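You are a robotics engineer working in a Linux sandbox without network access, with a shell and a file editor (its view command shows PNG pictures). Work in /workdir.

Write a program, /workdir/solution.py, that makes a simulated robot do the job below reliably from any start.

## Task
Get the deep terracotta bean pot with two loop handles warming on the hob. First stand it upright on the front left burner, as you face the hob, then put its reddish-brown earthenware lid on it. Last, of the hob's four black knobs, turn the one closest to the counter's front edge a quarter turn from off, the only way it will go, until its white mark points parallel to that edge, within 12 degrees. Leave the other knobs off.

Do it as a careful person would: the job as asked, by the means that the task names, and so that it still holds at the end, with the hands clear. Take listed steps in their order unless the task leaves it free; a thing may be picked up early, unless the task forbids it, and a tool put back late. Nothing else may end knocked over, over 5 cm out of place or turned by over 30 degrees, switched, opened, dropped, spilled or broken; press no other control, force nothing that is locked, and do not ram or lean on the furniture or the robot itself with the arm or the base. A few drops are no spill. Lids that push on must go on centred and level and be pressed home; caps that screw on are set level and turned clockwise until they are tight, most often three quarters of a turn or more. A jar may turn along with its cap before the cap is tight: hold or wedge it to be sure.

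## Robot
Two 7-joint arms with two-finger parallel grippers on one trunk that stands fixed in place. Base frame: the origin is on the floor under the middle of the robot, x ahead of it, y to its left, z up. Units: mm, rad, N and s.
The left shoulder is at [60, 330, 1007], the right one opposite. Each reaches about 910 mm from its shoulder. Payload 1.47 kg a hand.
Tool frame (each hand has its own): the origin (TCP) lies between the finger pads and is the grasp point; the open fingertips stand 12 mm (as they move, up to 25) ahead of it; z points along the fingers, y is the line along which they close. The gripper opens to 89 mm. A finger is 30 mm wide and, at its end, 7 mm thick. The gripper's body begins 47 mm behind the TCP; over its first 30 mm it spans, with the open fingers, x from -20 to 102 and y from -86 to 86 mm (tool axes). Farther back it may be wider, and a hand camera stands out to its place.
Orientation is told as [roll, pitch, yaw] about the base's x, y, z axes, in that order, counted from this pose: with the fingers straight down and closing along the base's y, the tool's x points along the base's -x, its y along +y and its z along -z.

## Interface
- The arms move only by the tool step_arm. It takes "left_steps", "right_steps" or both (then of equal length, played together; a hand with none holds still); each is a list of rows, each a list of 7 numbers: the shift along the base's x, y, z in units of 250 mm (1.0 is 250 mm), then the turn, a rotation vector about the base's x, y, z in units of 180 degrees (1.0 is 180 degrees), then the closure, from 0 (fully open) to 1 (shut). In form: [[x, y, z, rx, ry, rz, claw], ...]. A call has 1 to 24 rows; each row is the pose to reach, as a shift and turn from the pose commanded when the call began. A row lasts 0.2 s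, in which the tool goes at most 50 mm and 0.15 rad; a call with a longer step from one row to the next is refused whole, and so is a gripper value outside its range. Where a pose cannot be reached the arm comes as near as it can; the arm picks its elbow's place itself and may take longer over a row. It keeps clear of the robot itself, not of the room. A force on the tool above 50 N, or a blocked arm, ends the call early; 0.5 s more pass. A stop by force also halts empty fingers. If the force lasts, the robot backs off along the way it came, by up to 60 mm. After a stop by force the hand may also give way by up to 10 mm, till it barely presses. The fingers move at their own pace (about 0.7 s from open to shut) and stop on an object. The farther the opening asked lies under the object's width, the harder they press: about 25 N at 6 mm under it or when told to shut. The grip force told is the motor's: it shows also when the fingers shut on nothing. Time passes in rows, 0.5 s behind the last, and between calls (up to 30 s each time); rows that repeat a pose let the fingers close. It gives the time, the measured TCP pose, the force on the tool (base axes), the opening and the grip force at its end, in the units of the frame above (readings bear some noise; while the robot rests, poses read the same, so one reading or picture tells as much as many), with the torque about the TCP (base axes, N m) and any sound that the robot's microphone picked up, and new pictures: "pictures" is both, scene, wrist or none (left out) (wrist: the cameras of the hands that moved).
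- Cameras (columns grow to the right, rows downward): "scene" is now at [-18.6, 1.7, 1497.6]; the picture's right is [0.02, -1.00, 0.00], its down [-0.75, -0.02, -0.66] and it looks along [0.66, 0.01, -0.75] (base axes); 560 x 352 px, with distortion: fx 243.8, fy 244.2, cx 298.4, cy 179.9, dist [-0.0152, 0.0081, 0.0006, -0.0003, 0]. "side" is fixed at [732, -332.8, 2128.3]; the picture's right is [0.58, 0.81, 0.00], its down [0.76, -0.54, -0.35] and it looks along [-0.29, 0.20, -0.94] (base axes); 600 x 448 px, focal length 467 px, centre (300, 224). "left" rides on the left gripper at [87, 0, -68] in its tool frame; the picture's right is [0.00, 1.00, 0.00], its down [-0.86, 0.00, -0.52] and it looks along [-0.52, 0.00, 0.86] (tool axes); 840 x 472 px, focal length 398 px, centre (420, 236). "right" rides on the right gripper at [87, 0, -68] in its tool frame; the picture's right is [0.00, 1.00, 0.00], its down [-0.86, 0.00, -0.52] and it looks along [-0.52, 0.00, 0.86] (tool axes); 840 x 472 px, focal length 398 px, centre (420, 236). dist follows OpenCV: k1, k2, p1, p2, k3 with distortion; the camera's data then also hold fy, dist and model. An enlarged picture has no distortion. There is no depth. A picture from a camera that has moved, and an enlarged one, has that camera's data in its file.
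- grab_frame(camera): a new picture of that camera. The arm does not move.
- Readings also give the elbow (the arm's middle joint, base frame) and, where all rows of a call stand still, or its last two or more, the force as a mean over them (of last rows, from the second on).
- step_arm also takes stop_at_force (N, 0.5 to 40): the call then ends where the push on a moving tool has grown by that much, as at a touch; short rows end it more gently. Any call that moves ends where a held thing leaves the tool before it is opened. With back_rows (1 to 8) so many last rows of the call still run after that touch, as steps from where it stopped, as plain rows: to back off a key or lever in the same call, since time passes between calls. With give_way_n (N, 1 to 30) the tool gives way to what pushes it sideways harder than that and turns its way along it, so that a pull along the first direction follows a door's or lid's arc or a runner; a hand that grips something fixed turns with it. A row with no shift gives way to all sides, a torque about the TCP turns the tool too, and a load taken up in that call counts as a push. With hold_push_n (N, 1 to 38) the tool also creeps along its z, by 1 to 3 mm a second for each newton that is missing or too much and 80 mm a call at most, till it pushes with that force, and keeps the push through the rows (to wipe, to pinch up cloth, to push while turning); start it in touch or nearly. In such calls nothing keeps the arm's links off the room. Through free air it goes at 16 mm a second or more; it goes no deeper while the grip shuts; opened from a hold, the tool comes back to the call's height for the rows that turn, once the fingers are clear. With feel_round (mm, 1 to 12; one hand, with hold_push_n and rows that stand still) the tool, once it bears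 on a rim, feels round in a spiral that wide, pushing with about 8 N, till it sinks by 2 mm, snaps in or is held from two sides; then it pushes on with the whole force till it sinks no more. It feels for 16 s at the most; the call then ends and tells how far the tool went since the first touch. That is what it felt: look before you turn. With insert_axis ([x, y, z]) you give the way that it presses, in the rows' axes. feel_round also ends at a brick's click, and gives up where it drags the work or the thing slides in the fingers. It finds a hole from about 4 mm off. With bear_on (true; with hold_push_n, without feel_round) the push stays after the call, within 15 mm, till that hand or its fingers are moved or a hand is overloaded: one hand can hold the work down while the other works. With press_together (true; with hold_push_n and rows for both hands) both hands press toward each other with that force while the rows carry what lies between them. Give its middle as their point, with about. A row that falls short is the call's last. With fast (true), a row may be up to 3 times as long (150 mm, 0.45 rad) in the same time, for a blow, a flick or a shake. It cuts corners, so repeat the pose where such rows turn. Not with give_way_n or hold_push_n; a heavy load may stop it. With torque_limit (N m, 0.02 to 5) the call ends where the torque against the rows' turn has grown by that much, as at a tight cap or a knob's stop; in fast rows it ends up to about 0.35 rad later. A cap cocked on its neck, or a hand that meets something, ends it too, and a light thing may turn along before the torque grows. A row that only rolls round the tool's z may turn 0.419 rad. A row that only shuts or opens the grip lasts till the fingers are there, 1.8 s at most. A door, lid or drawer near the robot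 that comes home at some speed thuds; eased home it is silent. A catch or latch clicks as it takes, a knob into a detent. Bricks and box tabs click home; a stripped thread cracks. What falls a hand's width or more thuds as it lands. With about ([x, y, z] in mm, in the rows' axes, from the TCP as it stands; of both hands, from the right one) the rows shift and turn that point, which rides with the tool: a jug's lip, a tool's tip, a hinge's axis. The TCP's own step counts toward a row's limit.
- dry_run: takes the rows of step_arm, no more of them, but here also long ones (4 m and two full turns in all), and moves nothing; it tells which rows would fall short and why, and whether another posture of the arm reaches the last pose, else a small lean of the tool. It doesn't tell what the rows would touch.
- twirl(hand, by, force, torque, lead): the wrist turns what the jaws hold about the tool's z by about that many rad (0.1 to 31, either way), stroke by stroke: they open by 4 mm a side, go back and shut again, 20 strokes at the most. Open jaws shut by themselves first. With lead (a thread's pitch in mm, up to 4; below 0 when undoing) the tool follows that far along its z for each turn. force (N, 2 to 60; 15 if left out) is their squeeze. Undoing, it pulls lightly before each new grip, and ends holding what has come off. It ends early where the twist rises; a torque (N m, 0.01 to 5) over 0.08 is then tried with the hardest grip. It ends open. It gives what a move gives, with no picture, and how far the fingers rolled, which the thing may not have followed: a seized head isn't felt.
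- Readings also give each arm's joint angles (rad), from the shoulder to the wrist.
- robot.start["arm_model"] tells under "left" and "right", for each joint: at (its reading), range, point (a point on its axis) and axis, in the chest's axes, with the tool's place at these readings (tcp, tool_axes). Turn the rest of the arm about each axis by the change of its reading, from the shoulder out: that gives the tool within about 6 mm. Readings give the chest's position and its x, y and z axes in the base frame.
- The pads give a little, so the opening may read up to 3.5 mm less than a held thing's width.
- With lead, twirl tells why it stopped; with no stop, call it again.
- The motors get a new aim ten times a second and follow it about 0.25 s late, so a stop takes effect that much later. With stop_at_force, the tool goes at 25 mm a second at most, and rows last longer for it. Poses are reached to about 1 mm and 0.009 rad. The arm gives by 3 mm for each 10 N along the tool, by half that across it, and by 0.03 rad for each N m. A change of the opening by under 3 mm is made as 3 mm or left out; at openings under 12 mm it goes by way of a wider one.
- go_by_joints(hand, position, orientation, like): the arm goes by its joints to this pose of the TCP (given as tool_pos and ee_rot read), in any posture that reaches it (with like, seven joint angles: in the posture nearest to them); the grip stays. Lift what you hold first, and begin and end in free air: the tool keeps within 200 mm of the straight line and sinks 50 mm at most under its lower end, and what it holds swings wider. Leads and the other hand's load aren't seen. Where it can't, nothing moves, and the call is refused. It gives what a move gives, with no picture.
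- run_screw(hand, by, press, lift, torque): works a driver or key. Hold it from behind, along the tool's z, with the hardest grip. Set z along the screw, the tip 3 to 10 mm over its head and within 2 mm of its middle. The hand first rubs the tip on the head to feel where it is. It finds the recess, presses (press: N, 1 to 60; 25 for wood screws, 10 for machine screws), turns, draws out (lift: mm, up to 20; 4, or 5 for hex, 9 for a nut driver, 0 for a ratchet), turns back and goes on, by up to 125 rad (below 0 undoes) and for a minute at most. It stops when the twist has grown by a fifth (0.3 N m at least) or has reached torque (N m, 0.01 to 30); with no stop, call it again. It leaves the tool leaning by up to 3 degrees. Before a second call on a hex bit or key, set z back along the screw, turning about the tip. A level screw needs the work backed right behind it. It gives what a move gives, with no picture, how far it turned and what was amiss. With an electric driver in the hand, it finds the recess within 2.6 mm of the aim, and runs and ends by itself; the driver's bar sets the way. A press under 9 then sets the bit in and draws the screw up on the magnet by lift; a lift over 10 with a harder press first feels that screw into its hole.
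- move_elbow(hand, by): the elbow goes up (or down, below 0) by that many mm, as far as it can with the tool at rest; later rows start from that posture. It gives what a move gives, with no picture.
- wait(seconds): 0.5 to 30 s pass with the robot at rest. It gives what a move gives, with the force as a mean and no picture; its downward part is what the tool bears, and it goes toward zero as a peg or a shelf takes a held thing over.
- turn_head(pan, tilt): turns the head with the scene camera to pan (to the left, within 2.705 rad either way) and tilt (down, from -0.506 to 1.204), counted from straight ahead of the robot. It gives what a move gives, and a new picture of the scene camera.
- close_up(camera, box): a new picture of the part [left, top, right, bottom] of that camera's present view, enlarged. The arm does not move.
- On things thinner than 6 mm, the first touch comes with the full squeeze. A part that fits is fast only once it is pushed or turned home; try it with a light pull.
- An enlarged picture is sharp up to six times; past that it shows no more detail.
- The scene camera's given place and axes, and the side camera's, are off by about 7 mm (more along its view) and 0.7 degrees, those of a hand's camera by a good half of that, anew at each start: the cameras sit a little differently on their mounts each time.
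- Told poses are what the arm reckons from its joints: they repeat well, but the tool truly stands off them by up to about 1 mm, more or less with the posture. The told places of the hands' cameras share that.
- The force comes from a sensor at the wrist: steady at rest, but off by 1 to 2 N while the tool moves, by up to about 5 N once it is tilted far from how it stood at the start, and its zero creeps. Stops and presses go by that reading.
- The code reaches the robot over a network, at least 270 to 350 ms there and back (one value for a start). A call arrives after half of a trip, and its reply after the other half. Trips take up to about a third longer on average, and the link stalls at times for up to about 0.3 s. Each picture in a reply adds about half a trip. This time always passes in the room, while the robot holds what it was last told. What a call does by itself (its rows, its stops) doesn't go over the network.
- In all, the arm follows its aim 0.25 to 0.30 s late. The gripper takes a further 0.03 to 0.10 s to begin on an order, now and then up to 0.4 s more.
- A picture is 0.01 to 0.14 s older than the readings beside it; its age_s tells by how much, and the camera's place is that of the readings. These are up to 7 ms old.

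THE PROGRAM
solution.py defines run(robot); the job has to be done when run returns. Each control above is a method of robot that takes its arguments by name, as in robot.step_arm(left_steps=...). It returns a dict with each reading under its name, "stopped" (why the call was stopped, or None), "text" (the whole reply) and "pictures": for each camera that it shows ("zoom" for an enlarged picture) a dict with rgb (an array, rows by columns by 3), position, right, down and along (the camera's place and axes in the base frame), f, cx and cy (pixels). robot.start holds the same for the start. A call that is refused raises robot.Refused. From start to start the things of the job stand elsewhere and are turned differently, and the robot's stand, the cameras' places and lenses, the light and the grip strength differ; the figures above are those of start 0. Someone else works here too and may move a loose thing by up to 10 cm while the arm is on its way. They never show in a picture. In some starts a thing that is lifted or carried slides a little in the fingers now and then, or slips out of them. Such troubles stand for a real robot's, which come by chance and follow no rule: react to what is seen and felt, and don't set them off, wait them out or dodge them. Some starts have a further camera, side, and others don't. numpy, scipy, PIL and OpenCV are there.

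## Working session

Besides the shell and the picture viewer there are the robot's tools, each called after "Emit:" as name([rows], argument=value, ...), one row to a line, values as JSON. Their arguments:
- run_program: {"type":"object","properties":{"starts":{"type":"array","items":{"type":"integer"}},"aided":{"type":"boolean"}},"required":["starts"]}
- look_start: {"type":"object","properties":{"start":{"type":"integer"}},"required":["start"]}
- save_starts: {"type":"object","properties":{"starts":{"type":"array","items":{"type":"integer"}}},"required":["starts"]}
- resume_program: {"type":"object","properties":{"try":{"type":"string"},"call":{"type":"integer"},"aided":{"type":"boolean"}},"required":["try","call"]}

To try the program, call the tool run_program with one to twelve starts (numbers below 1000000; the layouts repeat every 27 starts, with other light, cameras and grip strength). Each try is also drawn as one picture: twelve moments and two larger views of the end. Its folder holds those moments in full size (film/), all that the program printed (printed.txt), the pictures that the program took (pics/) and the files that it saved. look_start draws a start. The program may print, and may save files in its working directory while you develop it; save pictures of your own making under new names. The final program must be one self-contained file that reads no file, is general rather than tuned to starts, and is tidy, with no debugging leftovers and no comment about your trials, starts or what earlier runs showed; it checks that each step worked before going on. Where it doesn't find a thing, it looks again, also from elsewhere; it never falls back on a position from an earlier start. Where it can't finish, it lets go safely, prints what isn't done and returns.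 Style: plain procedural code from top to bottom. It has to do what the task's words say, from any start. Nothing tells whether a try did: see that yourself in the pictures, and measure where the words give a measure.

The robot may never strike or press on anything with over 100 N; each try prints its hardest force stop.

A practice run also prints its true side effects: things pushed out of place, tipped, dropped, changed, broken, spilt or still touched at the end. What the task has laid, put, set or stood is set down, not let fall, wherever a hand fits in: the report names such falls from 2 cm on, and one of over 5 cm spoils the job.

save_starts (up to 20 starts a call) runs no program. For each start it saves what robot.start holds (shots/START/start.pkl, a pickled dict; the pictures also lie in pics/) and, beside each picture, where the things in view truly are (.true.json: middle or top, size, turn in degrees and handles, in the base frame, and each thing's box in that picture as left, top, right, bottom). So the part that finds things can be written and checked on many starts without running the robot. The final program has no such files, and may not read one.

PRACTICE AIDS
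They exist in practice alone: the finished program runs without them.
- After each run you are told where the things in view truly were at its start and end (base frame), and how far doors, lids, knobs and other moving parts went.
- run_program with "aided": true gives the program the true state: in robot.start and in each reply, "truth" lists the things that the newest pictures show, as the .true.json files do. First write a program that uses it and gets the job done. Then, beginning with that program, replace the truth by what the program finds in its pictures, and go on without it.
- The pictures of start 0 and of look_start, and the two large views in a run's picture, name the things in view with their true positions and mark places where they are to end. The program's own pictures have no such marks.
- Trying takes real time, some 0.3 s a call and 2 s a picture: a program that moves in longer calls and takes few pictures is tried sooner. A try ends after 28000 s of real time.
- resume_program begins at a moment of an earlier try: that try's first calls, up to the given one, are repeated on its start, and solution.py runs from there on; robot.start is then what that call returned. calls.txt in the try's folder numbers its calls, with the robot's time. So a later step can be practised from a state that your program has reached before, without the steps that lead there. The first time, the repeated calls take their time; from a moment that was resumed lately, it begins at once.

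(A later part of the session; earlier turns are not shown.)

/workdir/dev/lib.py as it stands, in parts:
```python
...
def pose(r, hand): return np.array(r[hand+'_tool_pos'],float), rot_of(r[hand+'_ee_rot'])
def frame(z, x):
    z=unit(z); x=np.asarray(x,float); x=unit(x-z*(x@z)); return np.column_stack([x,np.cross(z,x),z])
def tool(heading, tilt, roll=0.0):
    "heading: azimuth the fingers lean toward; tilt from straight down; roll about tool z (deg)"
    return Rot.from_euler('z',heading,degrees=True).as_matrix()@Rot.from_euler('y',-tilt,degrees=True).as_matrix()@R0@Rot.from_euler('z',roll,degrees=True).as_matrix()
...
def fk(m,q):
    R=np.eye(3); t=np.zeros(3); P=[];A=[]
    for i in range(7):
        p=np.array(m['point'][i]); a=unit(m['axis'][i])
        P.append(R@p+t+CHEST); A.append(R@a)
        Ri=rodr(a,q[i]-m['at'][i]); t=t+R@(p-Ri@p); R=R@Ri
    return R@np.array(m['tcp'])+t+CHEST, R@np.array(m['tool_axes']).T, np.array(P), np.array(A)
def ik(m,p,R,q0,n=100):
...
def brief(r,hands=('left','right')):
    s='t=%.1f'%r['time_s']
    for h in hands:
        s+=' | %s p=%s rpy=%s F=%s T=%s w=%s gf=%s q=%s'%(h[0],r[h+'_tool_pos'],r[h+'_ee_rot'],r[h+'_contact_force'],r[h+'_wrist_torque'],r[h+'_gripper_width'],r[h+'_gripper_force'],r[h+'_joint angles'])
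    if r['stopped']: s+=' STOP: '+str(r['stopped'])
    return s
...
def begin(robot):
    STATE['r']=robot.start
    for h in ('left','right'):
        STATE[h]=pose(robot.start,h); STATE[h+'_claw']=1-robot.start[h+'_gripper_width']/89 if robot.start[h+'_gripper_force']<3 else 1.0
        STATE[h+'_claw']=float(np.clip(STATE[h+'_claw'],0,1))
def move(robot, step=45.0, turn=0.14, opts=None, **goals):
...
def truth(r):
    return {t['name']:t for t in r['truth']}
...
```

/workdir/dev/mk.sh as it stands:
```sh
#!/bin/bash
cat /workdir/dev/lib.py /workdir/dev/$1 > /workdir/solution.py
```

View /workdir/view/m.png

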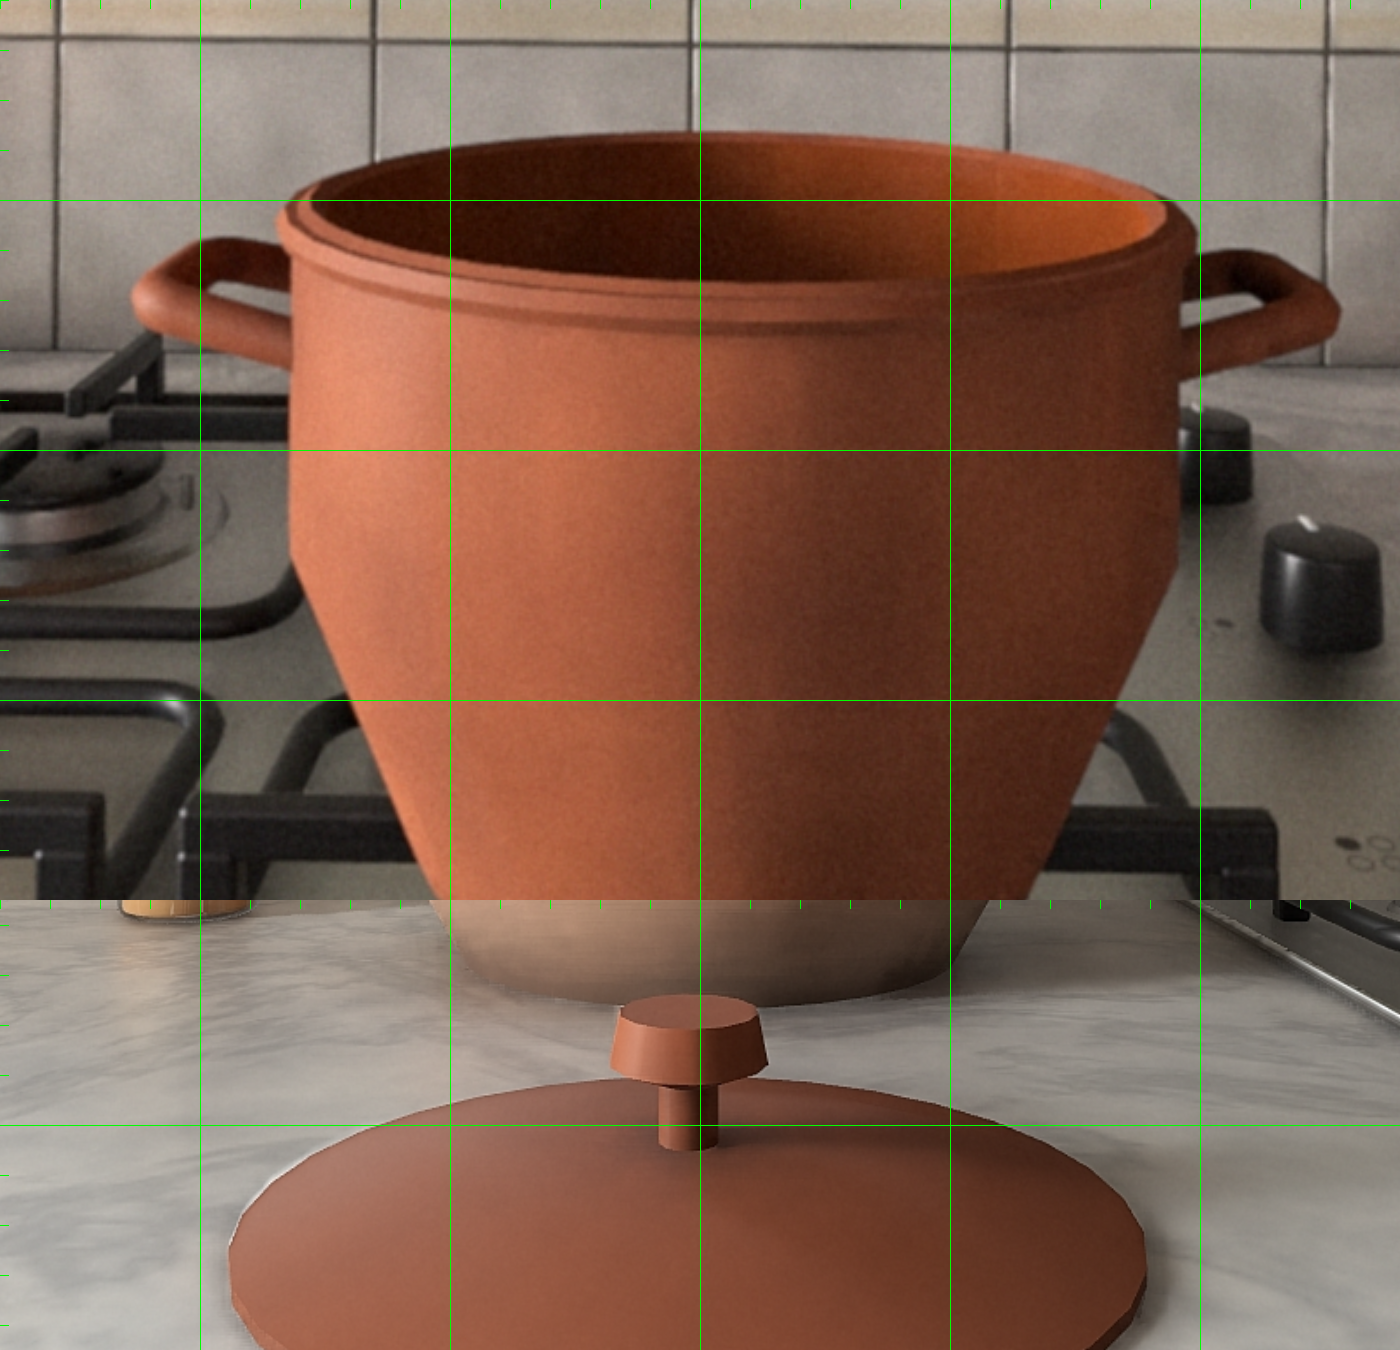

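```bash
cd /workdir; cat > dev/g2.py <<'E'
import sys; sys.path.insert(0,'dev')
from lib import *
import cv2
np.set_printoptions(precision=2,suppress=True,linewidth=200)
crops=[]
for i in range(27):
    s=pickle.load(open(f'shots/{i}/start.pkl','rb'))
    out=[]
    for h in ('left','right'):
        p,R=pose(s,h); c=s['pictures'][h]
        out+= [R.T@(c['position']-p), R.T@c['along'], c['f'],c['rgb'].shape[:2],s[h+'_gripper_width'],'dist' in c]
        if i<8: crops.append(np.hstack([c['rgb'][280:400,170:310],c['rgb'][280:400,530:670]]))
    c=s['pictures']['scene']
    if i<12: print(i,*out,c['position'],c['f'],c['rgb'].shape[:2])
g=np.vstack([np.hstack(crops[k:k+4]) for k in range(0,16,4)])
cv2.imwrite('view/m.png',cv2.resize(g,None,fx=1.5,fy=1.5)[:,:,::-1])
s=pickle.load(open('shots/0/start.pkl','rb')); M=s['arm_model']
print('pot handles')
for hd in (30,45,60,75):
  for h,sg in (('left',1),('right',-1)):
    for roll in (90,-90):
        worst=0; qs=[]
        for px in (600,700):
            for py in (-307,-157,-75,75):
                R=tool(-sg*hd,85,roll); p=np.array([px-8,py+sg*118,1082.])
                q0=np.array([.3*sg,-.3,0,1.5,0,0.6,0])
                best=None
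                q,e,er=ik(M[h],p,R,q0,300)
                worst=max(worst,e+300*er); qs.append(q)
        qs=np.array(qs)
        print(hd,h,roll,'worst %.1f'%worst,qs.min(0),qs.max(0))
E
python3 dev/g2.py
```

```text
0 [ 85.87   0.54 -67.77] [-0.52  0.    0.86] 397.7 (472, 840) 88.7 False [ 86.7    0.49 -68.  ] [-0.52  0.    0.86] 397.7 (472, 840) 88.7 False [ -18.6    1.7 1497.6] 243.8 (352, 560)
1 [ 86.61   0.63 -67.84] [-0.52 -0.    0.86] 397.7 (472, 840) 88.8 False [ 87.    0.3 -68. ] [-0.52 -0.    0.86] 397.7 (472, 840) 88.8 False [  -4.3  -10.8 1530.4] 278.5 (352, 560)
2 [ 86.5   0.4 -68.4] [-0.52 -0.    0.86] 397.7 (472, 840) 88.8 False [ 87.    0.3 -68.1] [-0.52 -0.    0.86] 397.7 (472, 840) 88.8 False [  -8.2    2.3 1516.9] 245.3 (352, 560)
3 [ 85.5   0.  -68.4] [-0.51  0.    0.86] 397.7 (472, 840) 89.0 False [ 86.3   0.5 -68.3] [-0.52  0.    0.86] 397.7 (472, 840) 89.0 False [ -15.1   -6.2 1503.4] 306.5 (352, 560)
4 [ 87.    0.9 -68.4] [-0.52 -0.    0.86] 397.7 (472, 840) 88.8 False [ 87.1    0.67 -68.4 ] [-0.52 -0.    0.86] 397.7 (472, 840) 88.8 False [  -9.1  -13.7 1517. ] 283.4 (352, 560)
5 [ 86.6   1.1 -68.5] [-0.52 -0.    0.86] 397.7 (472, 840) 88.8 False [ 87.26   0.66 -68.18] [-0.52 -0.    0.86] 397.7 (472, 840) 88.8 False [ -15.4   12.4 1504. ] 297.7 (352, 560)
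6 [ 87.8   0.3 -68.2] [-0.52  0.    0.86] 397.7 (472, 840) 88.8 False [ 87.   -0.5 -68.4] [-0.52  0.    0.86] 397.7 (472, 840) 88.8 False [ -12.5  -10.3 1508.7] 241.5 (352, 560)
7 [ 85.8   0.7 -68.4] [-0.52  0.    0.86] 397.7 (472, 840) 88.7 False [ 86.5    0.74 -68.7 ] [-0.52  0.    0.86] 397.7 (472, 840) 88.7 False [ -18.1    8.4 1498.8] 262.6 (352, 560)
8 [ 87.3  -0.3 -68.2] [-0.52 -0.    0.86] 397.7 (472, 840) 88.9 False [ 86.5   -0.77 -68.5 ] [-0.52 -0.    0.86] 397.7 (472, 840) 88.9 False [ -10.6  -13.4 1513.3] 254.5 (352, 560)
9 [ 86.    -0.46 -68.36] [-0.52 -0.    0.86] 397.7 (472, 840) 88.8 False [ 85.9   0.6 -68.4] [-0.52 -0.    0.86] 397.7 (472, 840) 88.8 False [ -15.3   18.3 1505.9] 227.1 (352, 560)
10 [ 86.94   0.4  -68.43] [-0.52 -0.    0.86] 397.7 (472, 840) 88.9 False [ 87.2    0.27 -67.96] [-0.52 -0.    0.86] 397.7 (472, 840) 88.9 False [ -15.2   -7.4 1503.4] 284.3 (352, 560)
11 [ 87.    0.6 -68.3] [-0.52  0.    0.86] 397.7 (472, 840) 88.8 False [ 87.16  -0.54 -68.47] [-0.52  0.    0.86] 397.7 (472, 840) 88.8 False [  -6.8   -0.3 1520.3] 266.2 (352, 560)
pot handles
30 left 90 worst 0.4 [-1.61 -1.19 -1.48  1.27 -0.34 -0.96  0.15] [ 2.09  0.88  2.28  2.6   0.61 -0.59  2.06]
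30 left -90 worst 0.0 [-1.84 -1.12 -1.08  1.43 -0.67 -1.24 -2.2 ] [ 0.91  0.68  2.01  2.47  0.35 -0.49 -0.29]
30 right 90 worst 0.2 [-0.33 -1.59 -1.5   1.95 -1.28 -1.39 -1.85] [ 1.61  0.67  0.91  2.49  0.06  0.17 -0.65]
30 right -90 worst 0.3 [ 0.31 -1.46 -1.35  2.03 -0.28 -0.96 -0.91] [ 1.87  0.45 -0.19  2.59  2.43  1.13  1.82]
45 left 90 worst 0.1 [ 0.23 -1.44 -1.84  1.43 -0.02 -0.79 -0.84] [2.62 0.92 0.79 2.44 2.48 1.16 1.26]
45 left -90 worst 0.2 [ 0.31 -1.18 -1.73  1.42 -1.11 -1.22 -2.07] [ 2.01  0.83  0.66  2.4   0.16 -0.22 -0.51]
45 right 90 worst 0.2 [ 0.27 -1.88 -2.1   1.67 -1.87 -1.48 -2.31] [ 2.1   0.83 -0.09  2.33 -0.67  0.62 -0.49]
45 right -90 worst 0.3 [ 0.09 -0.23 -1.24  1.84  1.68  0.56 -1.15] [ 1.67  0.39 -0.23  2.37  2.49  1.49 -0.55]
60 left 90 worst 0.4 [ 0.46 -0.36 -1.43  1.25  1.58  0.4  -0.9 ] [ 1.46  0.69  0.27  2.25  2.44  1.43 -0.54]
60 left -90 worst 0.4 [ 0.59 -1.7  -1.99  0.82 -1.42 -1.36 -2.28] [ 2.58  1.08 -0.14  2.3  -0.71  0.39 -0.31]
60 right 90 worst 0.3 [ 0.54 -1.95 -2.26  1.32 -2.1  -1.4  -2.55] [ 2.44  0.88 -0.76  2.24 -0.72  0.99 -0.43]
60 right -90 worst 0.2 [-0.1  -0.03 -0.98  1.56  1.64  0.9  -0.77] [ 0.66  0.59 -0.15  2.26  2.05  1.9  -0.49]
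75 left 90 worst 0.4 [ 0.45  0.21 -1.24  1.18  1.76  0.76 -0.65] [ 0.93  0.75  0.1   2.06  2.04  1.78 -0.44]
75 left -90 worst 57.4 [ 0.39 -1.86 -2.14  0.64 -1.91 -1.21 -2.55] [ 2.68  1.16  0.1   2.12 -0.68  0.79 -0.23]
75 right 90 worst 26.7 [ 1.7  -1.99 -2.48  0.48 -2.26 -1.11 -2.72] [ 3.02 -0.83 -1.05  2.1  -0.56  1.38 -0.03]
75 right -90 worst 0.1 [-0.27  0.15 -0.82  1.15  1.56  1.22 -0.64] [ 0.49  0.83 -0.14  2.06  1.79  2.17 -0.4 ]
```

View /workdir/view/m.png

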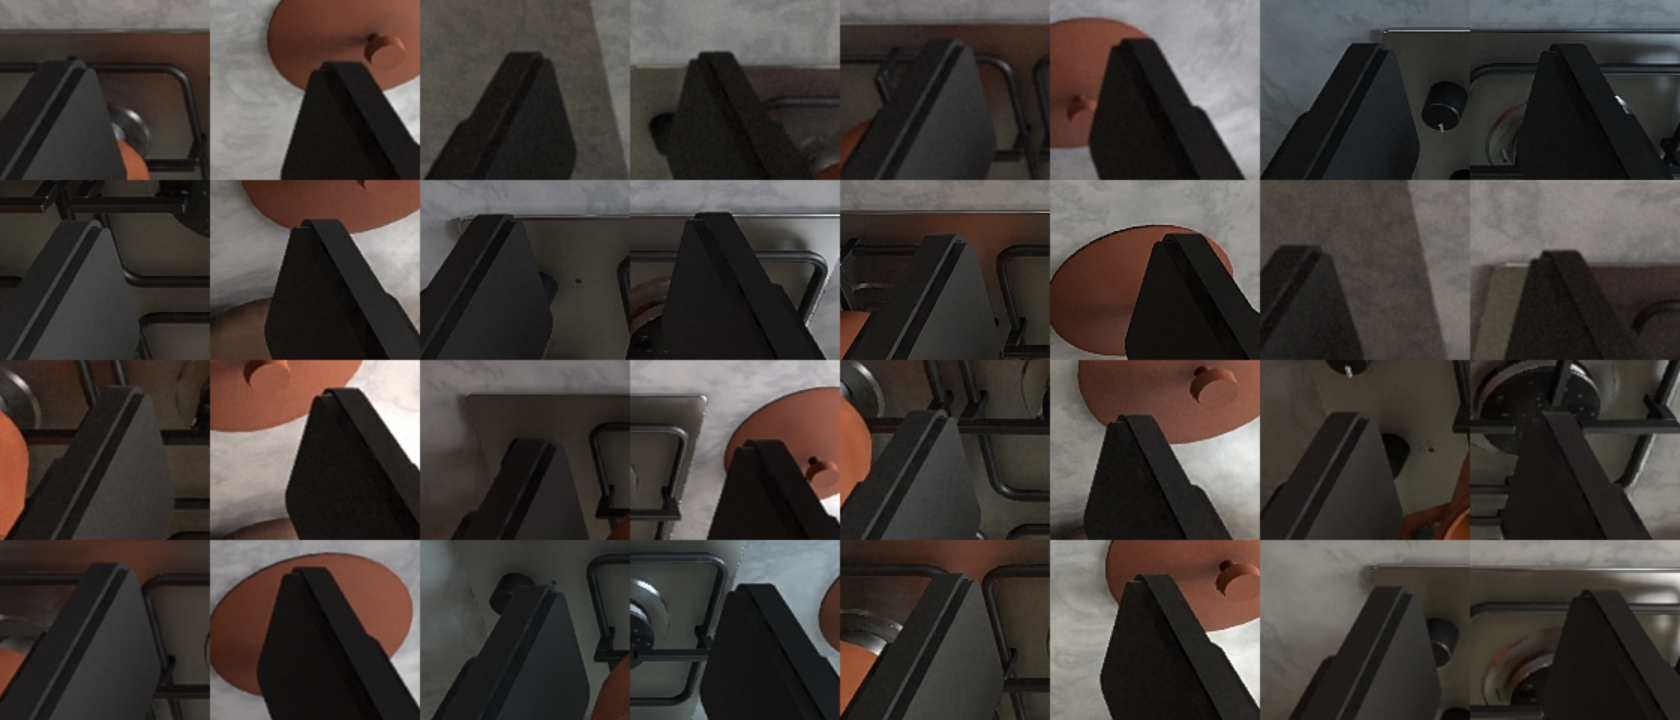

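```bash
cd /workdir; cat > dev/e2.py <<'E'
UP=np.array([0,0,1.])
def handle_pose(top,yaw,s,inward=True):
    a,b=np.radians(12),np.radians(45)
    v=np.array([np.cos(yaw),np.sin(yaw),0]); u=s*np.cross(UP,v)
    n=np.cos(a)*UP-np.sin(a)*u; w=-(np.cos(a)*u+np.sin(a)*UP)
    z=np.cos(b)*v+np.sin(b)*w
    x=-np.sin(b)*v+np.cos(b)*w
    if not inward: x=-x
    return top+112.5*u+2*v-18*UP-19*z, frame(z,x)
def run(robot):
    begin(robot); T=truth(robot.start)
    top=np.array(T['bean pot']['centre'])+[0,0,60]; goal=np.array(T['hob front left ring']['top'])+[0,0,120]
    keep={}
    move(robot,left=([330,400,1270],tool(0,0,90)),right=([330,-400,1270],tool(0,0,-90)))
    move(robot,left=([400,450,1270],tool(0,30,180)),right=([400,-550,1270],tool(0,30,180)))
    r=robot.turn_head(pan=0,tilt=0.68); keep['park']=r['pictures']['scene']
    r=move(robot,left=(goal+[-60,30,90],tool(-25,45,180)),right=(top+[-60,-60,130],tool(0,45,180)),opts=dict(pictures='both'))
    keep['look']=r['pictures']
    G={h:handle_pose(top,0,s) for h,s in (('left',1),('right',-1))}
    move(robot,**{h:(p-90*R[:,2]+70*UP,R,0.55) for h,(p,R) in G.items()})
    r=move(robot,**{h:(p-50*R[:,2],R) for h,(p,R) in G.items()},opts=dict(pictures='both')); keep['pre']=r['pictures']
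    r=move(robot,**{h:(p,R) for h,(p,R) in G.items()},step=10,opts=dict(pictures='both',stop_at_force=6)); keep['at']=r['pictures']
    print(brief(robot.wait(seconds=0.5)))
    r=move(robot,**{h:(p,R,1.0) for h,(p,R) in G.items()},opts=dict(pictures='both')); keep['shut']=r['pictures']
    print(brief(robot.wait(seconds=0.5)))
    r=move(robot,**{h:(p+15*UP,R) for h,(p,R) in G.items()},step=4,opts=dict(pictures='both')); keep['up']=r['pictures']; print(truth(r)['bean pot'])
    print(brief(robot.wait(seconds=0.5)))
    d=goal-top
    r=move(robot,**{h:(p+15*UP+d,R) for h,(p,R) in G.items()},step=15,opts=dict(pictures='both')); print(truth(r)['bean pot'])
    print(brief(robot.wait(seconds=0.5)))
    r=move(robot,**{h:(p+d,R) for h,(p,R) in G.items()},step=2)
    print(brief(robot.wait(seconds=0.5)))
    r=move(robot,**{h:(p+d,R,0.55) for h,(p,R) in G.items()})
    r=move(robot,**{h:(p+d-70*R[:,2],R) for h,(p,R) in G.items()},step=20,opts=dict(pictures='both')); print(truth(r)['bean pot'])
    pickle.dump(keep,open('keep.pkl','wb'))
E
dev/mk.sh e2.py
```

```text
(no output)
```

Emit:
run_program(starts=[4], aided=true)

```text
start 4: the program ran to its end; ended at 70 s after 22 calls; force stops 0; side effects: none; picture: runs/004_start4/film.png
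truly, at the start (base frame, mm): bean pot middle [700.0, -307.0, 1038.0], turned -90.0 degrees; hob front left ring top [700.0, -75.0, 978.0], turned -90.0 degrees; lid middle [644.0, 172.0, 951.0], turned -15.0 degrees; hob front left knob middle [640.0, -490.0, 950.0], turned to 0.0 degrees (shut 0.0, open 160.0); curtain ring middle [482.0, 2.0, 870.0], slid to 0.0 (shut 0.0, open 562.0); curtain ring middle [482.0, -83.0, 870.0], slid to 0.0 (shut 0.0, open 481.0); curtain ring middle [482.0, 145.0, 870.0], slid to 0.0 (shut 0.0, open 642.0); curtain ring middle [482.0, -202.0, 870.0], slid to 0.0 (shut 0.0, open 401.0); curtain ring middle [482.0, 258.0, 870.0], slid to 0.0 (shut 0.0, open 722.0)
truly, at the end (base frame, mm): bean pot middle [784.0, -171.0, 1013.0], turned -136.0 degrees; hob front left ring top [700.0, -75.0, 978.0], turned -90.0 degrees; lid middle [644.0, 172.0, 951.0], turned -15.0 degrees; hob front left knob middle [640.0, -490.0, 950.0], turned to 0.0 degrees (shut 0.0, open 160.0); hob back left knob middle [760.0, -490.0, 950.0], turned to 0.0 degrees (shut 0.0, open 160.0); dishwasher program dial middle [573.0, 115.0, 777.0], turned to 0.0 degrees (shut 0.0, open 240.0); salt cellar middle [900.0, 275.0, 995.0], turned -90.0 degrees; pepper pot middle [950.0, 205.0, 1000.0], turned -90.0 degrees; cruet bowl middle [930.0, 250.0, 974.0], turned -90.0 degrees; hob back right knob middle [880.0, -490.0, 950.0], turned to 0.0 degrees (shut 0.0, open 160.0); gas cock middle [568.0, -330.0, 737.0], turned to 0.0 degrees (shut 0.0, open 90.0); chilli pot middle [965.0, 280.0, 988.0], turned -90.0 degrees
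truly, parts that move: hob front left knob turns from 0 (shut) to 160 (open) degrees: 0 at the start, 0 to 0 on the way, 0 at the end; curtain ring slides from 0 (shut) to 562 (open) mm: 0 at the start, 0 to 0 on the way, 0 at the end; curtain ring slides from 0 (shut) to 481 (open) mm: 0 at the start, 0 to 0 on the way, 0 at the end; curtain ring slides from 0 (shut) to 642 (open) mm: 0 at the start, 0 to 0 on the way, 0 at the end; curtain ring slides from 0 (shut) to 401 (open) mm: 0 at the start, 0 to 0 on the way, 0 at the end; curtain ring slides from 0 (shut) to 722 (open) mm: 0 at the start, 0 to 0 on the way, 0 at the end; hob curtain slides from 0 (shut) to 802 (open) mm: 0 at the start, 0 to 0 on the way, 0 at the end; curtain ring slides from 0 (shut) to 321 (open) mm: 0 at the start, 0 to 0 on the way, 0 at the end
[-1.8 -6.1  7.5] time_s: 46.2
left_tool_pos: [684.5, -84.1, 1103.9]
left_ee_rot: [-1.442, -0.163, 0.775]
left_contact_force: [-0.4, -0.1, -0.5]
left_wrist_torque: [-0.1, -0.1, 0.09]
left_gripper_width: 0.0
left_gripper_force: 19.8
left_joint angles: [2.684, -1.566, -1.374, 1.627, -2.452, 0.51, -0.85]
left_elbow: [34
   resync left [ 4.8  3.6 -5.9] time_s: 59.3
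left_tool_pos: [692.2, 14.6, 1083.1]
left_ee_rot: [-1.421, -0.143, 0.782]
left_contact_force: [-0.4, -0.2, -0.4]
left_wrist_torque: [-0.09, -0.09, 0.11]
left_gripper_width: 0.0
left_gripper_force: 20.0
left_joint angles: [2.419, -1.566, -1.426, 1.775, -2.327, 0.407, -0.925]
left_elbow: 
   resync right [ 1.1  4.8 -7.1] time_s: 59.3
left_tool_pos: [692.2, 14.6, 1083.1]
left_ee_rot: [-1.421, -0.143, 0.782]
left_contact_force: [-0.4, -0.2, -0.4]
left_wrist_torque: [-0.09, -0.09, 0.11]
left_gripper_width: 0.0
left_gripper_force: 20.0
left_joint angles: [2.419, -1.566, -1.426, 1.775, -2.327, 0.407, -0.925]
left_elbow: 
t=64.2 | l p=[688.3, 50.2, 1083.1] rpy=[-1.415, -0.15, 0.773] F=[0.0, 0.1, -0.8] T=[-0.14, -0.1, 0.02] w=0.0 gf=19.8 q=[2.318, -1.543, -1.445, 1.829, -2.236, 0.356, -0.995] | r p=[687.9, -201.1, 1083.5] rpy=[1.421, -0.149, -0.777] F=[-3.5, -2.1, 2.0] T=[0.06, -0.01, 0.08] w=0.0 gf=21.6 q=[1.963, -1.316, -1.621, 1.972, -1.534, 0.003, -1.539]
t=65.6 | l p=[688.3, 50.1, 1082.8] rpy=[-1.415, -0.15, 0.773] F=[-0.3, -0.1, -0.5] T=[-0.11, -0.1, 0.09] w=0.0 gf=20.4 q=[2.318, -1.545, -1.447, 1.829, -2.236, 0.356, -0.995] | r p=[687.9, -201.1, 1083.4] rpy=[1.421, -0.149, -0.777] F=[-3.1, -1.7, 1.9] T=[0.05, 0.0, 0.06] w=0.0 gf=21.2 q=[1.963, -1.316, -1.621, 1.972, -1.534, 0.003, -1.539]
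t=67.6 | l p=[688.4, 50.2, 1082.8] rpy=[-1.415, -0.15, 0.773] F=[-0.3, -0.3, -0.6] T=[-0.12, -0.11, 0.1] w=40.0 gf=0.0 q=[2.318, -1.545, -1.447, 1.829, -2.236, 0.356, -0.995] | r p=[687.3, -201.0, 1083.4] rpy=[1.419, -0.146, -0.776] F=[-2.6, -0.8, 1.0] T=[0.05, 0.06, 0.04] w=40.0 gf=0.1 q=[1.96, -1.316, -1.618, 1.976, -1.529, 0.009, -1.543]
t=69.3 | l p=[638.6, 98.4, 1093.1] rpy=[-1.415, -0.15, 0.773] F=[-0.4, -0.2, -0.6] T=[-0.11, -0.09, 0.09] w=40.0 gf=0.1 q=[2.084, -1.51, -1.426, 2.056, -2.196, 0.344, -0.969] | r p=[638.7, -248.9, 1093.7] rpy=[1.419, -0.146, -0.776] F=[0.2, 0.0, 0.1] T=[0.02, 0.05, 0.03] w=40.0 gf=0.1 q=[1.719, -1.415, -1.506, 2.189, -1.377, 0.112, -1.749]
{'name': 'bean pot', 'centre': [784.0, -171.0, 1013.0], 'size': [234.0, 170.0, 120.0], 'yaw': -136.0, 'tilt': 0, 'foot_top_z': [953.0, 1073.0]}
```

```bash
cd /workdir; grep -E '^(t=|\{|   resync)' runs/004_start4/printed.txt | cut -c1-400 | head -24
```

```text
   resync left [ 25.2 -75.2  -7.4] time_s: 4.7
   resync right [-16.6  45.4  14.3] time_s: 4.7
t=4.7 | l p=[355.2, 324.8, 1262.6] rpy=[0.002, 0.002, -1.257] F=[0.0, 0.3, -0.1] T=[-0.03, -0.01, 0.0] w=88.8 gf=0.1 q=[2.421, -1.126, -0.367, 1.346, -0.956, 2.735, -3.054] | r p=[313.4, -354.6, 1284.3] rpy=[-0.002, 0.0, 1.223] F=[-0.2, 0.3, -0.4] T=[-0.04, -0.02, -0.01] w=88.8 gf=0.1 q=[2.246, -1.051, -0.339, 1.319, -0.806, 2.73, -3.056]
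   resync left [ -43.8 -125.4   -7.3] time_s: 6.6
   resync right [-86.6 195.4  14.3] time_s: 6.6
t=6.6 | l p=[356.2, 324.6, 1262.7] rpy=[0.002, 0.002, -1.257] F=[-0.3, -0.1, 0.1] T=[0.01, -0.05, 0.0] w=88.8 gf=0.0 q=[2.423, -1.126, -0.367, 1.342, -0.96, 2.735, -3.058] | r p=[313.4, -354.6, 1284.3] rpy=[-0.002, 0.0, 1.223] F=[-0.1, 0.2, -0.4] T=[-0.03, 0.0, -0.01] w=88.8 gf=0.1 q=[2.246, -1.051, -0.339, 1.319, -0.806, 2.73, -3.056]
   resync left [-283.9  369.6   74.7] time_s: 9.4
   resync right [-326.6   12.4   56.3] time_s: 9.4
t=9.4 | l p=[356.1, 324.6, 1262.7] rpy=[0.002, 0.002, -1.257] F=[0.0, 0.4, -0.2] T=[-0.06, -0.01, 0.0] w=88.8 gf=0.1 q=[2.423, -1.126, -0.367, 1.342, -0.96, 2.735, -3.058] | r p=[313.4, -354.6, 1284.3] rpy=[-0.002, 0.0, 1.223] F=[-0.2, 0.3, -0.3] T=[-0.06, -0.02, -0.01] w=88.8 gf=0.2 q=[2.246, -1.051, -0.339, 1.319, -0.806, 2.73, -3.056]
t=14.8 | l p=[625.1, -117.7, 1165.7] rpy=[-1.422, -0.154, 0.773] F=[-0.6, -0.3, -0.5] T=[-0.08, -0.1, 0.12] w=40.4 gf=0.1 q=[2.78, -1.655, -1.143, 1.773, -2.45, 0.838, -0.939] | r p=[625.3, -494.1, 1166.7] rpy=[1.424, -0.154, -0.771] F=[0.3, -0.1, -0.7] T=[0.1, -0.02, 0.06] w=40.0 gf=0.1 q=[1.765, -2.016, -0.803, 1.815, -1.192, 1.121, -2.241]
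   resync left [-13.   15.6  41.7] 
   resync right [-12.7 -12.6  38.8] 
t=17.0 | l p=[640.2, -131.2, 1131.8] rpy=[-1.422, -0.164, 0.777] F=[-0.2, -0.2, -0.3] T=[-0.07, -0.07, 0.08] w=40.4 gf=0.0 q=[2.779, -1.583, -1.272, 1.703, -2.494, 0.719, -0.831] | r p=[640.5, -479.8, 1128.9] rpy=[1.421, -0.152, -0.77] F=[0.2, -0.1, -0.3] T=[0.07, 0.02, 0.04] w=40.0 gf=0.1 q=[1.705, -2.014, -0.951, 1.855, -1.161, 1.007, -2.297] STOP: stopped in row 2 (left hand): the arm was block
   resync left [-29.7  34.   39.9] 
   resync right [-30.8 -27.2  28. ] 
t=20.1 | l p=[658.9, -147.4, 1122.7] rpy=[-1.438, -0.173, 0.785] F=[-1.4, 0.2, 0.1] T=[-0.06, -0.05, 0.11] w=40.4 gf=0.1 q=[2.852, -1.593, -1.292, 1.59, -2.536, 0.668, -0.84] | r p=[657.8, -459.8, 1110.8] rpy=[1.421, -0.152, -0.77] F=[0.1, 0.3, -0.6] T=[0.09, 0.01, 0.0] w=40.0 gf=0.1 q=[1.676, -1.939, -1.087, 1.869, -1.098, 0.866, -2.339] STOP: stopped in row 5 (left hand): the arm was blocked (fo
t=22.0 | l p=[658.6, -147.5, 1122.9] rpy=[-1.438, -0.173, 0.784] F=[-0.5, 0.1, -0.3] T=[-0.08, -0.07, 0.06] w=40.4 gf=0.3 q=[2.852, -1.593, -1.29, 1.592, -2.536, 0.668, -0.838] | r p=[658.5, -460.7, 1111.1] rpy=[1.423, -0.152, -0.77] F=[0.0, 0.1, 0.1] T=[0.01, 0.06, 0.0] w=40.0 gf=0.1 q=[1.677, -1.939, -1.086, 1.868, -1.096, 0.867, -2.339]
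   resync left [-21.3  33.8  42. ] 
   resync right [-23.9 -24.   22.9] 
t=24.0 | l p=[667.3, -147.6, 1124.8] rpy=[-1.447, -0.175, 0.791] F=[-0.2, 0.1, -0.3] T=[-0.1, -0.07, 0.05] w=0.0 gf=19.6 q=[2.855, -1.538, -1.335, 1.546, -2.527, 0.621, -0.792] | r p=[664.7, -456.6, 1105.7] rpy=[1.423, -0.152, -0.77] F=[0.1, 0.1, -0.4] T=[0.05, 0.02, 0.01] w=0.0 gf=21.4 q=[1.684, -1.934, -1.105, 1.862, -1.096, 0.846, -2.347] STOP: stopped in row 2 (left hand): the arm was blocked 
t=25.9 | l p=[667.3, -147.6, 1124.8] rpy=[-1.447, -0.175, 0.791] F=[-0.4, -0.1, -0.3] T=[-0.08, -0.07, 0.1] w=0.0 gf=20.0 q=[2.855, -1.538, -1.335, 1.546, -2.525, 0.62, -0.794] | r p=[664.7, -456.5, 1105.7] rpy=[1.423, -0.152, -0.77] F=[0.0, 0.1, -0.3] T=[0.04, 0.04, -0.01] w=0.0 gf=21.9 q=[1.684, -1.934, -1.105, 1.862, -1.096, 0.846, -2.347]
   resync left [ 2.1  5.5 12.3] 
   resync right [-2.  -0.1  0.3] 
t=29.7 | l p=[690.7, -175.9, 1110.1] rpy=[-1.436, -0.159, 0.785] F=[-0.7, 0.0, -0.2] T=[-0.08, -0.08, 0.11] w=0.0 gf=20.0 q=[2.985, -1.548, -1.356, 1.358, -2.512, 0.555, -0.831] | r p=[686.6, -432.7, 1098.1] rpy=[1.422, -0.153, -0.77] F=[0.3, 0.1, -0.4] T=[0.07, -0.01, 0.03] w=0.0 gf=21.8 q=[1.688, -1.782, -1.246, 1.855, -0.953, 0.667, -2.416] STOP: stopped in row 13 (left hand): the arm was block
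```

View /workdir/runs/004_start4/film.png

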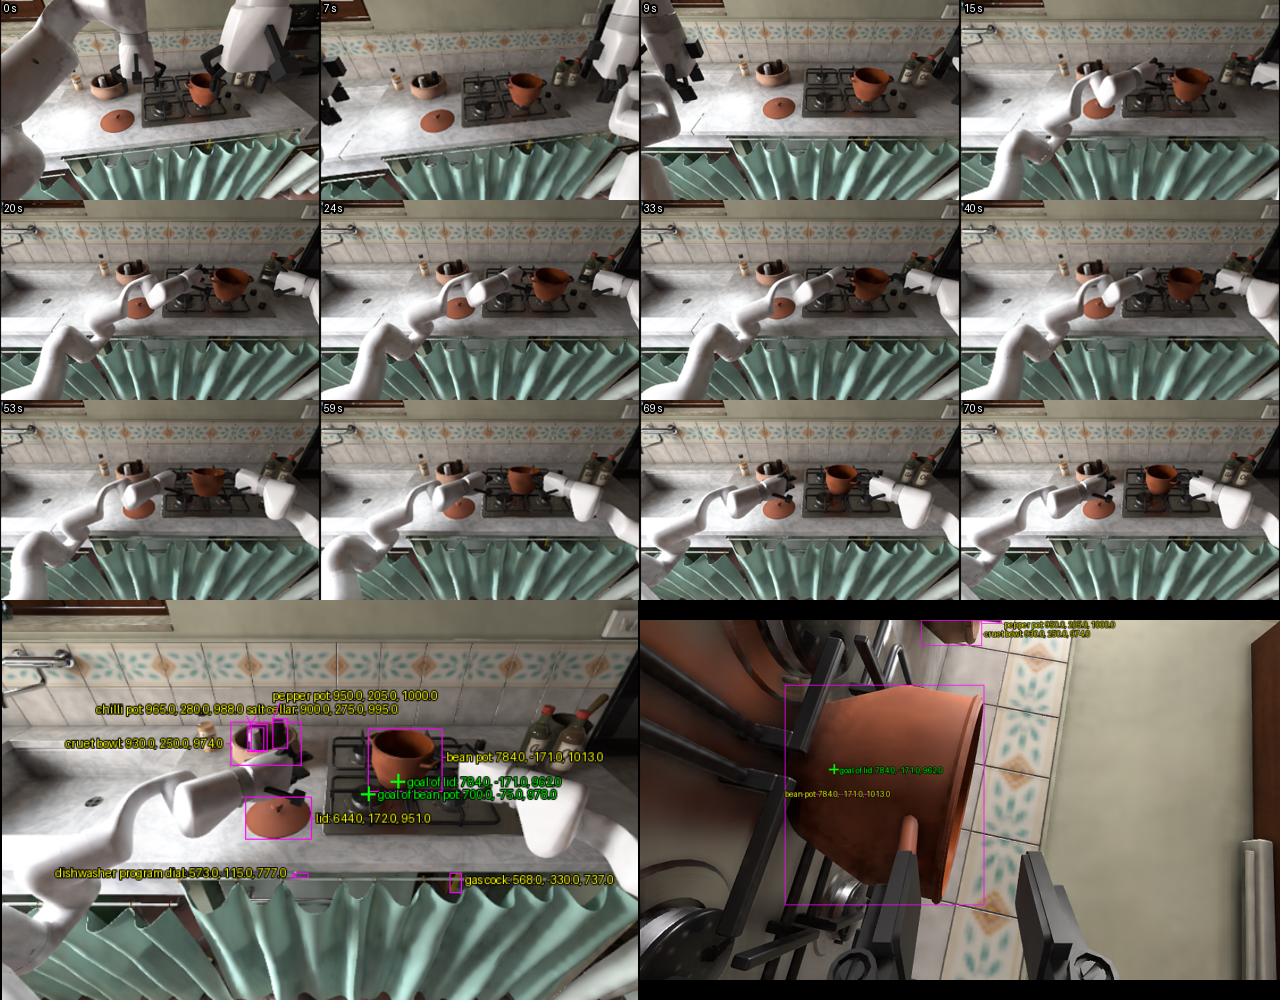

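```bash
cd /workdir; grep -m3 -A3 "blocked" runs/004_start4/printed.txt | cut -c1-700 | head -8 | sed 's/.*STOP/STOP/'; cat > dev/g3.py <<'E'
import sys; sys.path.insert(0,'dev')
from lib import *
from scipy.optimize import least_squares
np.set_printoptions(precision=2,suppress=True,linewidth=200)
s=pickle.load(open('shots/0/start.pkl','rb')); M=s['arm_model']
UP=np.array([0,0,1.])
def handle_pose(top,yaw,s,inward=True,a=12,b=45):
    a,b=np.radians(a),np.radians(b)
    v=np.array([np.cos(yaw),np.sin(yaw),0]); u=s*np.cross(UP,v)
    n=np.cos(a)*UP-np.sin(a)*u; w=-(np.cos(a)*u+np.sin(a)*UP)
    z=np.cos(b)*v+np.sin(b)*w
    x=-np.sin(b)*v+np.cos(b)*w
    if not inward: x=-x
    return top+112.5*u+2*v-18*UP-19*z, frame(z,x)
def ik6(m,p,R,q0,q3=0):
    def f(q):
        pp,RR,_,_=fk(m,q); return np.r_[(p-pp)/300,Rot.from_matrix(R@RR.T).as_rotvec(),0.02*(q[2]-q3)]
    lo,hi=np.array(m['range']).T
    r=least_squares(f,np.clip(q0,lo+.01,hi-.01),bounds=(lo,hi)); return r.x,np.linalg.norm(r.fun[:6])*300
if __name__=='__main__':
  for h,sg in (('left',1),('right',-1)):
    for name,q0 in (('A',[.3,0,0,2,0,-.8,1.5]),('B',[.3,0,0,2,2,.8,-.5]),('C',[.3,0,0,2,-2,.8,2.5])):
        print(h,name)
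        for px in (600,700):
            q=np.array(q0)
            for py in (-307,-157,-75,75):
                p,R=handle_pose(np.array([px,py,1098.]),0,sg)
                q,e=ik6(M[h],p,R,q); _,_,P,A=fk(M[h],q)
                J=np.vstack([np.cross(A,p-P).T/300,A.T])
                print('  ',px,py,'e %.1f'%e,q,'elbow',P[3].round(),'wrist',P[5].round(),'smin %.2f'%np.linalg.svd(J)[1][-1])
E
python3 dev/g3.py
```

```text
STOP: stopped in row 2 (left hand): the arm was blocked (forearm on something outside); the commanded pose is now the measured one
   resync left [-29.7  34.   39.9] 
   resync right [-30.8 -27.2  28. ] 
STOP: stopped in row 5 (left hand): the arm was blocked (forearm on something outside); the commanded pose is now the measured one
t=22.0 | l p=[658.6, -147.5, 1122.9] rpy=[-1.438, -0.173, 0.784] F=[-0.5, 0.1, -0.3] T=[-0.08, -0.07, 0.06] w=40.4 gf=0.3 q=[2.852, -1.593, -1.29, 1.592, -2.536, 0.668, -0.838] | r p=[658.5, -460.7, 1111.1] rpy=[1.423, -0.152, -0.77] F=[0.0, 0.1, 0.1] T=[0.01, 0.06, 0.0] w=40.0 gf=0.1 q=[1.677, -1.939, -1.086, 1.868, -1.096, 0.867, -2.339]
   resync left [-21.3  33.8  42. ] 
   resync right [-23.9 -24.   22.9] 
STOP: stopped in row 2 (left hand): the arm was blocked (forearm on something outside); the commanded pose is now the measured one
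left A
   600 -307 e 0.3 [ 0.94  0.39 -0.19  1.6   3.05  0.27  1.57] elbow [ 162.  208. 1259.] wrist [ 414.  -26. 1193.] smin 0.20
   600 -157 e 0.0 [ 0.57  0.06 -0.    2.04  2.65  0.43  1.84] elbow [ 119.  292. 1296.] wrist [ 400.  110. 1188.] smin 0.24
   600 -75 e 0.0 [ 0.42 -0.07 -0.    2.22  2.41  0.54  2.03] elbow [  89.  317. 1303.] wrist [ 390.  184. 1181.] smin 0.27
   600 75 e 0.0 [ 0.01 -0.19 -0.    2.38  1.98  0.84  2.28] elbow [  56.  330. 1305.] wrist [ 379.  325. 1168.] smin 0.37
   700 -307 e 0.0 [ 0.71  0.67 -0.    1.17  2.65  0.14  1.9 ] elbow [ 230.  185. 1204.] wrist [ 497.  -43. 1186.] smin 0.16
   700 -157 e 0.0 [ 0.49  0.34 -0.    1.71  2.4   0.42  2.07] elbow [ 189.  261. 1266.] wrist [ 488.  100. 1179.] smin 0.24
   700 -75 e 0.0 [ 0.34  0.22 -0.    1.88  2.24  0.56  2.17] elbow [ 169.  291. 1281.] wrist [ 484.  179. 1174.] smin 0.28
   700 75 e 0.0 [ 0.01  0.13 -0.    2.03  1.95  0.82  2.32] elbow [ 149.  329. 1291.] wrist [ 478.  324. 1166.] smin 0.37
left B
   600 -307 e 0.3 [ 0.94  0.39 -0.19  1.6   3.05  0.27  1.57] elbow [ 162.  208. 1259.] wrist [ 414.  -26. 1193.] smin 0.20
   600 -157 e 0.0 [ 0.57  0.06 -0.    2.04  2.65  0.43  1.84] elbow [ 119.  292. 1296.] wrist [ 400.  110. 1188.] smin 0.24
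   600 -75 e 0.0 [ 0.42 -0.07 -0.    2.22  2.41  0.54  2.03] elbow [  89.  317. 1303.] wrist [ 390.  184. 1181.] smin 0.27
   600 75 e 0.0 [ 0.01 -0.19 -0.    2.38  1.98  0.84  2.28] elbow [  56.  330. 1305.] wrist [ 379.  325. 1168.] smin 0.37
   700 -307 e 0.0 [0.71 0.67 0.   1.17 2.65 0.14 1.9 ] elbow [ 230.  185. 1204.] wrist [ 497.  -43. 1186.] smin 0.16
   700 -157 e 0.0 [ 0.49  0.34 -0.    1.71  2.4   0.42  2.07] elbow [ 189.  261. 1266.] wrist [ 488.  100. 1179.] smin 0.24
   700 -75 e 0.0 [ 0.34  0.22 -0.    1.88  2.24  0.56  2.17] elbow [ 169.  291. 1281.] wrist [ 484.  179. 1174.] smin 0.28
   700 75 e 0.0 [ 0.01  0.13 -0.    2.03  1.95  0.82  2.32] elbow [ 149.  329. 1291.] wrist [ 478.  324. 1166.] smin 0.37
left C
   600 -307 e 0.4 [ 0.51  0.39  0.3   1.6  -3.05  0.27  1.23] elbow [ 192.  240. 1258.] wrist [ 432.   -8. 1193.] smin 0.20
   600 -157 e 0.3 [-0.81  0.66  1.51  1.98 -3.05  0.28  0.68] elbow [ 223.  425. 1237.] wrist [ 456.  170. 1174.] smin 0.35
   600 -75 e 0.2 [-1.08  0.96  1.66  2.08 -2.89  0.2   0.22] elbow [ 218.  515. 1178.] wrist [ 467.  269. 1146.] smin 0.36
   600 75 e 0.3 [-1.43  1.21  1.61  2.19 -2.2  -0.05 -0.78] elbow [ 150.  594. 1112.] wrist [ 453.  420. 1075.] smin 0.20
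   700 -307 e 0.4 [ 0.27  0.78  0.59  1.1  -3.05  0.06  0.93] elbow [ 281.  238. 1184.] wrist [ 546.    8. 1186.] smin 0.18
   700 -157 e 0.4 [-0.5   0.87  1.27  1.54 -3.05  0.09  0.5 ] elbow [ 289.  399. 1184.] wrist [ 561.  177. 1165.] smin 0.28
   700 -75 e 0.2 [-0.76  0.98  1.43  1.63 -3.05  0.01  0.36] elbow [ 275.  463. 1165.] wrist [ 565.  265. 1156.] smin 0.32
   700 75 e 0.0 [-0.17  0.5   0.    1.8  -1.24 -1.02 -0.93] elbow [ 245.  362. 1238.] wrist [ 546.  415. 1066.] smin 0.26
right A
   600 -307 e 0.0 [-0.62  0.04 -0.    2.16  1.55  1.34  2.39] elbow [ 111. -366. 1298.] wrist [ 375. -554. 1162.] smin 0.47
   600 -157 e 0.0 [-0.23 -0.17  0.    2.37  1.8   1.03  2.34] elbow [  63. -331. 1305.] wrist [ 377. -405. 1165.] smin 0.43
   600 -75 e 0.0 [ 0.01 -0.19  0.    2.38  1.98  0.84  2.28] elbow [  56. -330. 1305.] wrist [ 379. -325. 1169.] smin 0.37
   600 75 e 0.0 [ 0.42 -0.07  0.    2.22  2.4   0.54  2.03] elbow [  89. -317. 1303.] wrist [ 390. -184. 1181.] smin 0.27
   700 -307 e 0.0 [-0.5   0.3  -0.    1.82  1.6   1.24  2.46] elbow [ 180. -395. 1272.] wrist [ 472. -553. 1158.] smin 0.43
   700 -157 e 0.0 [-0.18  0.15  0.    2.02  1.81  0.98  2.37] elbow [ 153. -347. 1289.] wrist [ 475. -405. 1163.] smin 0.41
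   700 -75 e 0.0 [0.01 0.13 0.   2.03 1.95 0.83 2.32] elbow [ 149. -329. 1291.] wrist [ 478. -324. 1166.] smin 0.37
   700 75 e 0.0 [0.34 0.22 0.   1.88 2.24 0.56 2.17] elbow [ 169. -291. 1281.] wrist [ 484. -179. 1174.] smin 0.28
right B
   600 -307 e 0.0 [-0.62  0.04 -0.    2.16  1.55  1.34  2.39] elbow [ 111. -366. 1298.] wrist [ 375. -554. 1162.] smin 0.47
   600 -157 e 0.0 [-0.23 -0.17  0.    2.37  1.8   1.03  2.34] elbow [  63. -331. 1305.] wrist [ 377. -405. 1165.] smin 0.43
   600 -75 e 0.0 [ 0.01 -0.19  0.    2.38  1.98  0.84  2.28] elbow [  56. -330. 1305.] wrist [ 379. -325. 1169.] smin 0.37
   600 75 e 0.0 [ 0.42 -0.07  0.    2.22  2.4   0.54  2.03] elbow [  89. -317. 1303.] wrist [ 390. -184. 1181.] smin 0.27
   700 -307 e 0.0 [-0.5   0.3   0.    1.82  1.6   1.24  2.46] elbow [ 180. -395. 1272.] wrist [ 472. -553. 1158.] smin 0.43
   700 -157 e 0.0 [-0.18  0.15  0.    2.02  1.81  0.98  2.37] elbow [ 153. -347. 1289.] wrist [ 475. -405. 1163.] smin 0.41
   700 -75 e 0.0 [0.01 0.13 0.   2.03 1.95 0.83 2.32] elbow [ 149. -329. 1291.] wrist [ 478. -324. 1166.] smin 0.37
   700 75 e 0.0 [0.34 0.22 0.   1.88 2.24 0.56 2.17] elbow [ 169. -291. 1281.] wrist [ 484. -179. 1174.] smin 0.28
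right C
   600 -307 e 0.1 [ 1.6  -1.24 -1.54  1.6  -3.05 -0.72  0.04] elbow [ 121. -605. 1103.] wrist [ 468. -655. 1134.] smin 0.33
   600 -157 e 0.1 [ 1.63 -1.17 -1.45  1.96 -3.05 -0.32  0.15] elbow [ 128. -594. 1127.] wrist [ 467. -503. 1141.] smin 0.39
   600 -75 e 0.1 [ 1.73 -1.1  -1.43  2.06 -3.05 -0.12  0.23] elbow [ 152. -576. 1146.] wrist [ 466. -419. 1147.] smin 0.40
   600 75 e 0.2 [ 2.05 -0.86 -1.47  2.07 -3.05  0.18  0.47] elbow [ 208. -500. 1201.] wrist [ 462. -261. 1163.] smin 0.39
   700 -307 e 0.2 [ 2.04 -1.26 -1.69  1.04 -3.05 -0.87  0.05] elbow [ 233. -557. 1090.] wrist [ 568. -655. 1134.] smin 0.19
   700 -157 e 0.2 [ 2.   -1.18 -1.62  1.51 -3.05 -0.44  0.12] elbow [ 221. -555. 1117.] wrist [ 567. -504. 1139.] smin 0.30
   700 -75 e 0.2 [ 2.08 -1.12 -1.62  1.62 -3.05 -0.25  0.18] elbow [ 235. -536. 1131.] wrist [ 567. -420. 1144.] smin 0.32
   700 75 e 0.2 [ 2.44 -2.02 -1.14  1.92 -2.28  0.71 -1.4 ] elbow [ 299. -471.  898.] wrist [ 523. -246. 1048.] smin 0.34
```

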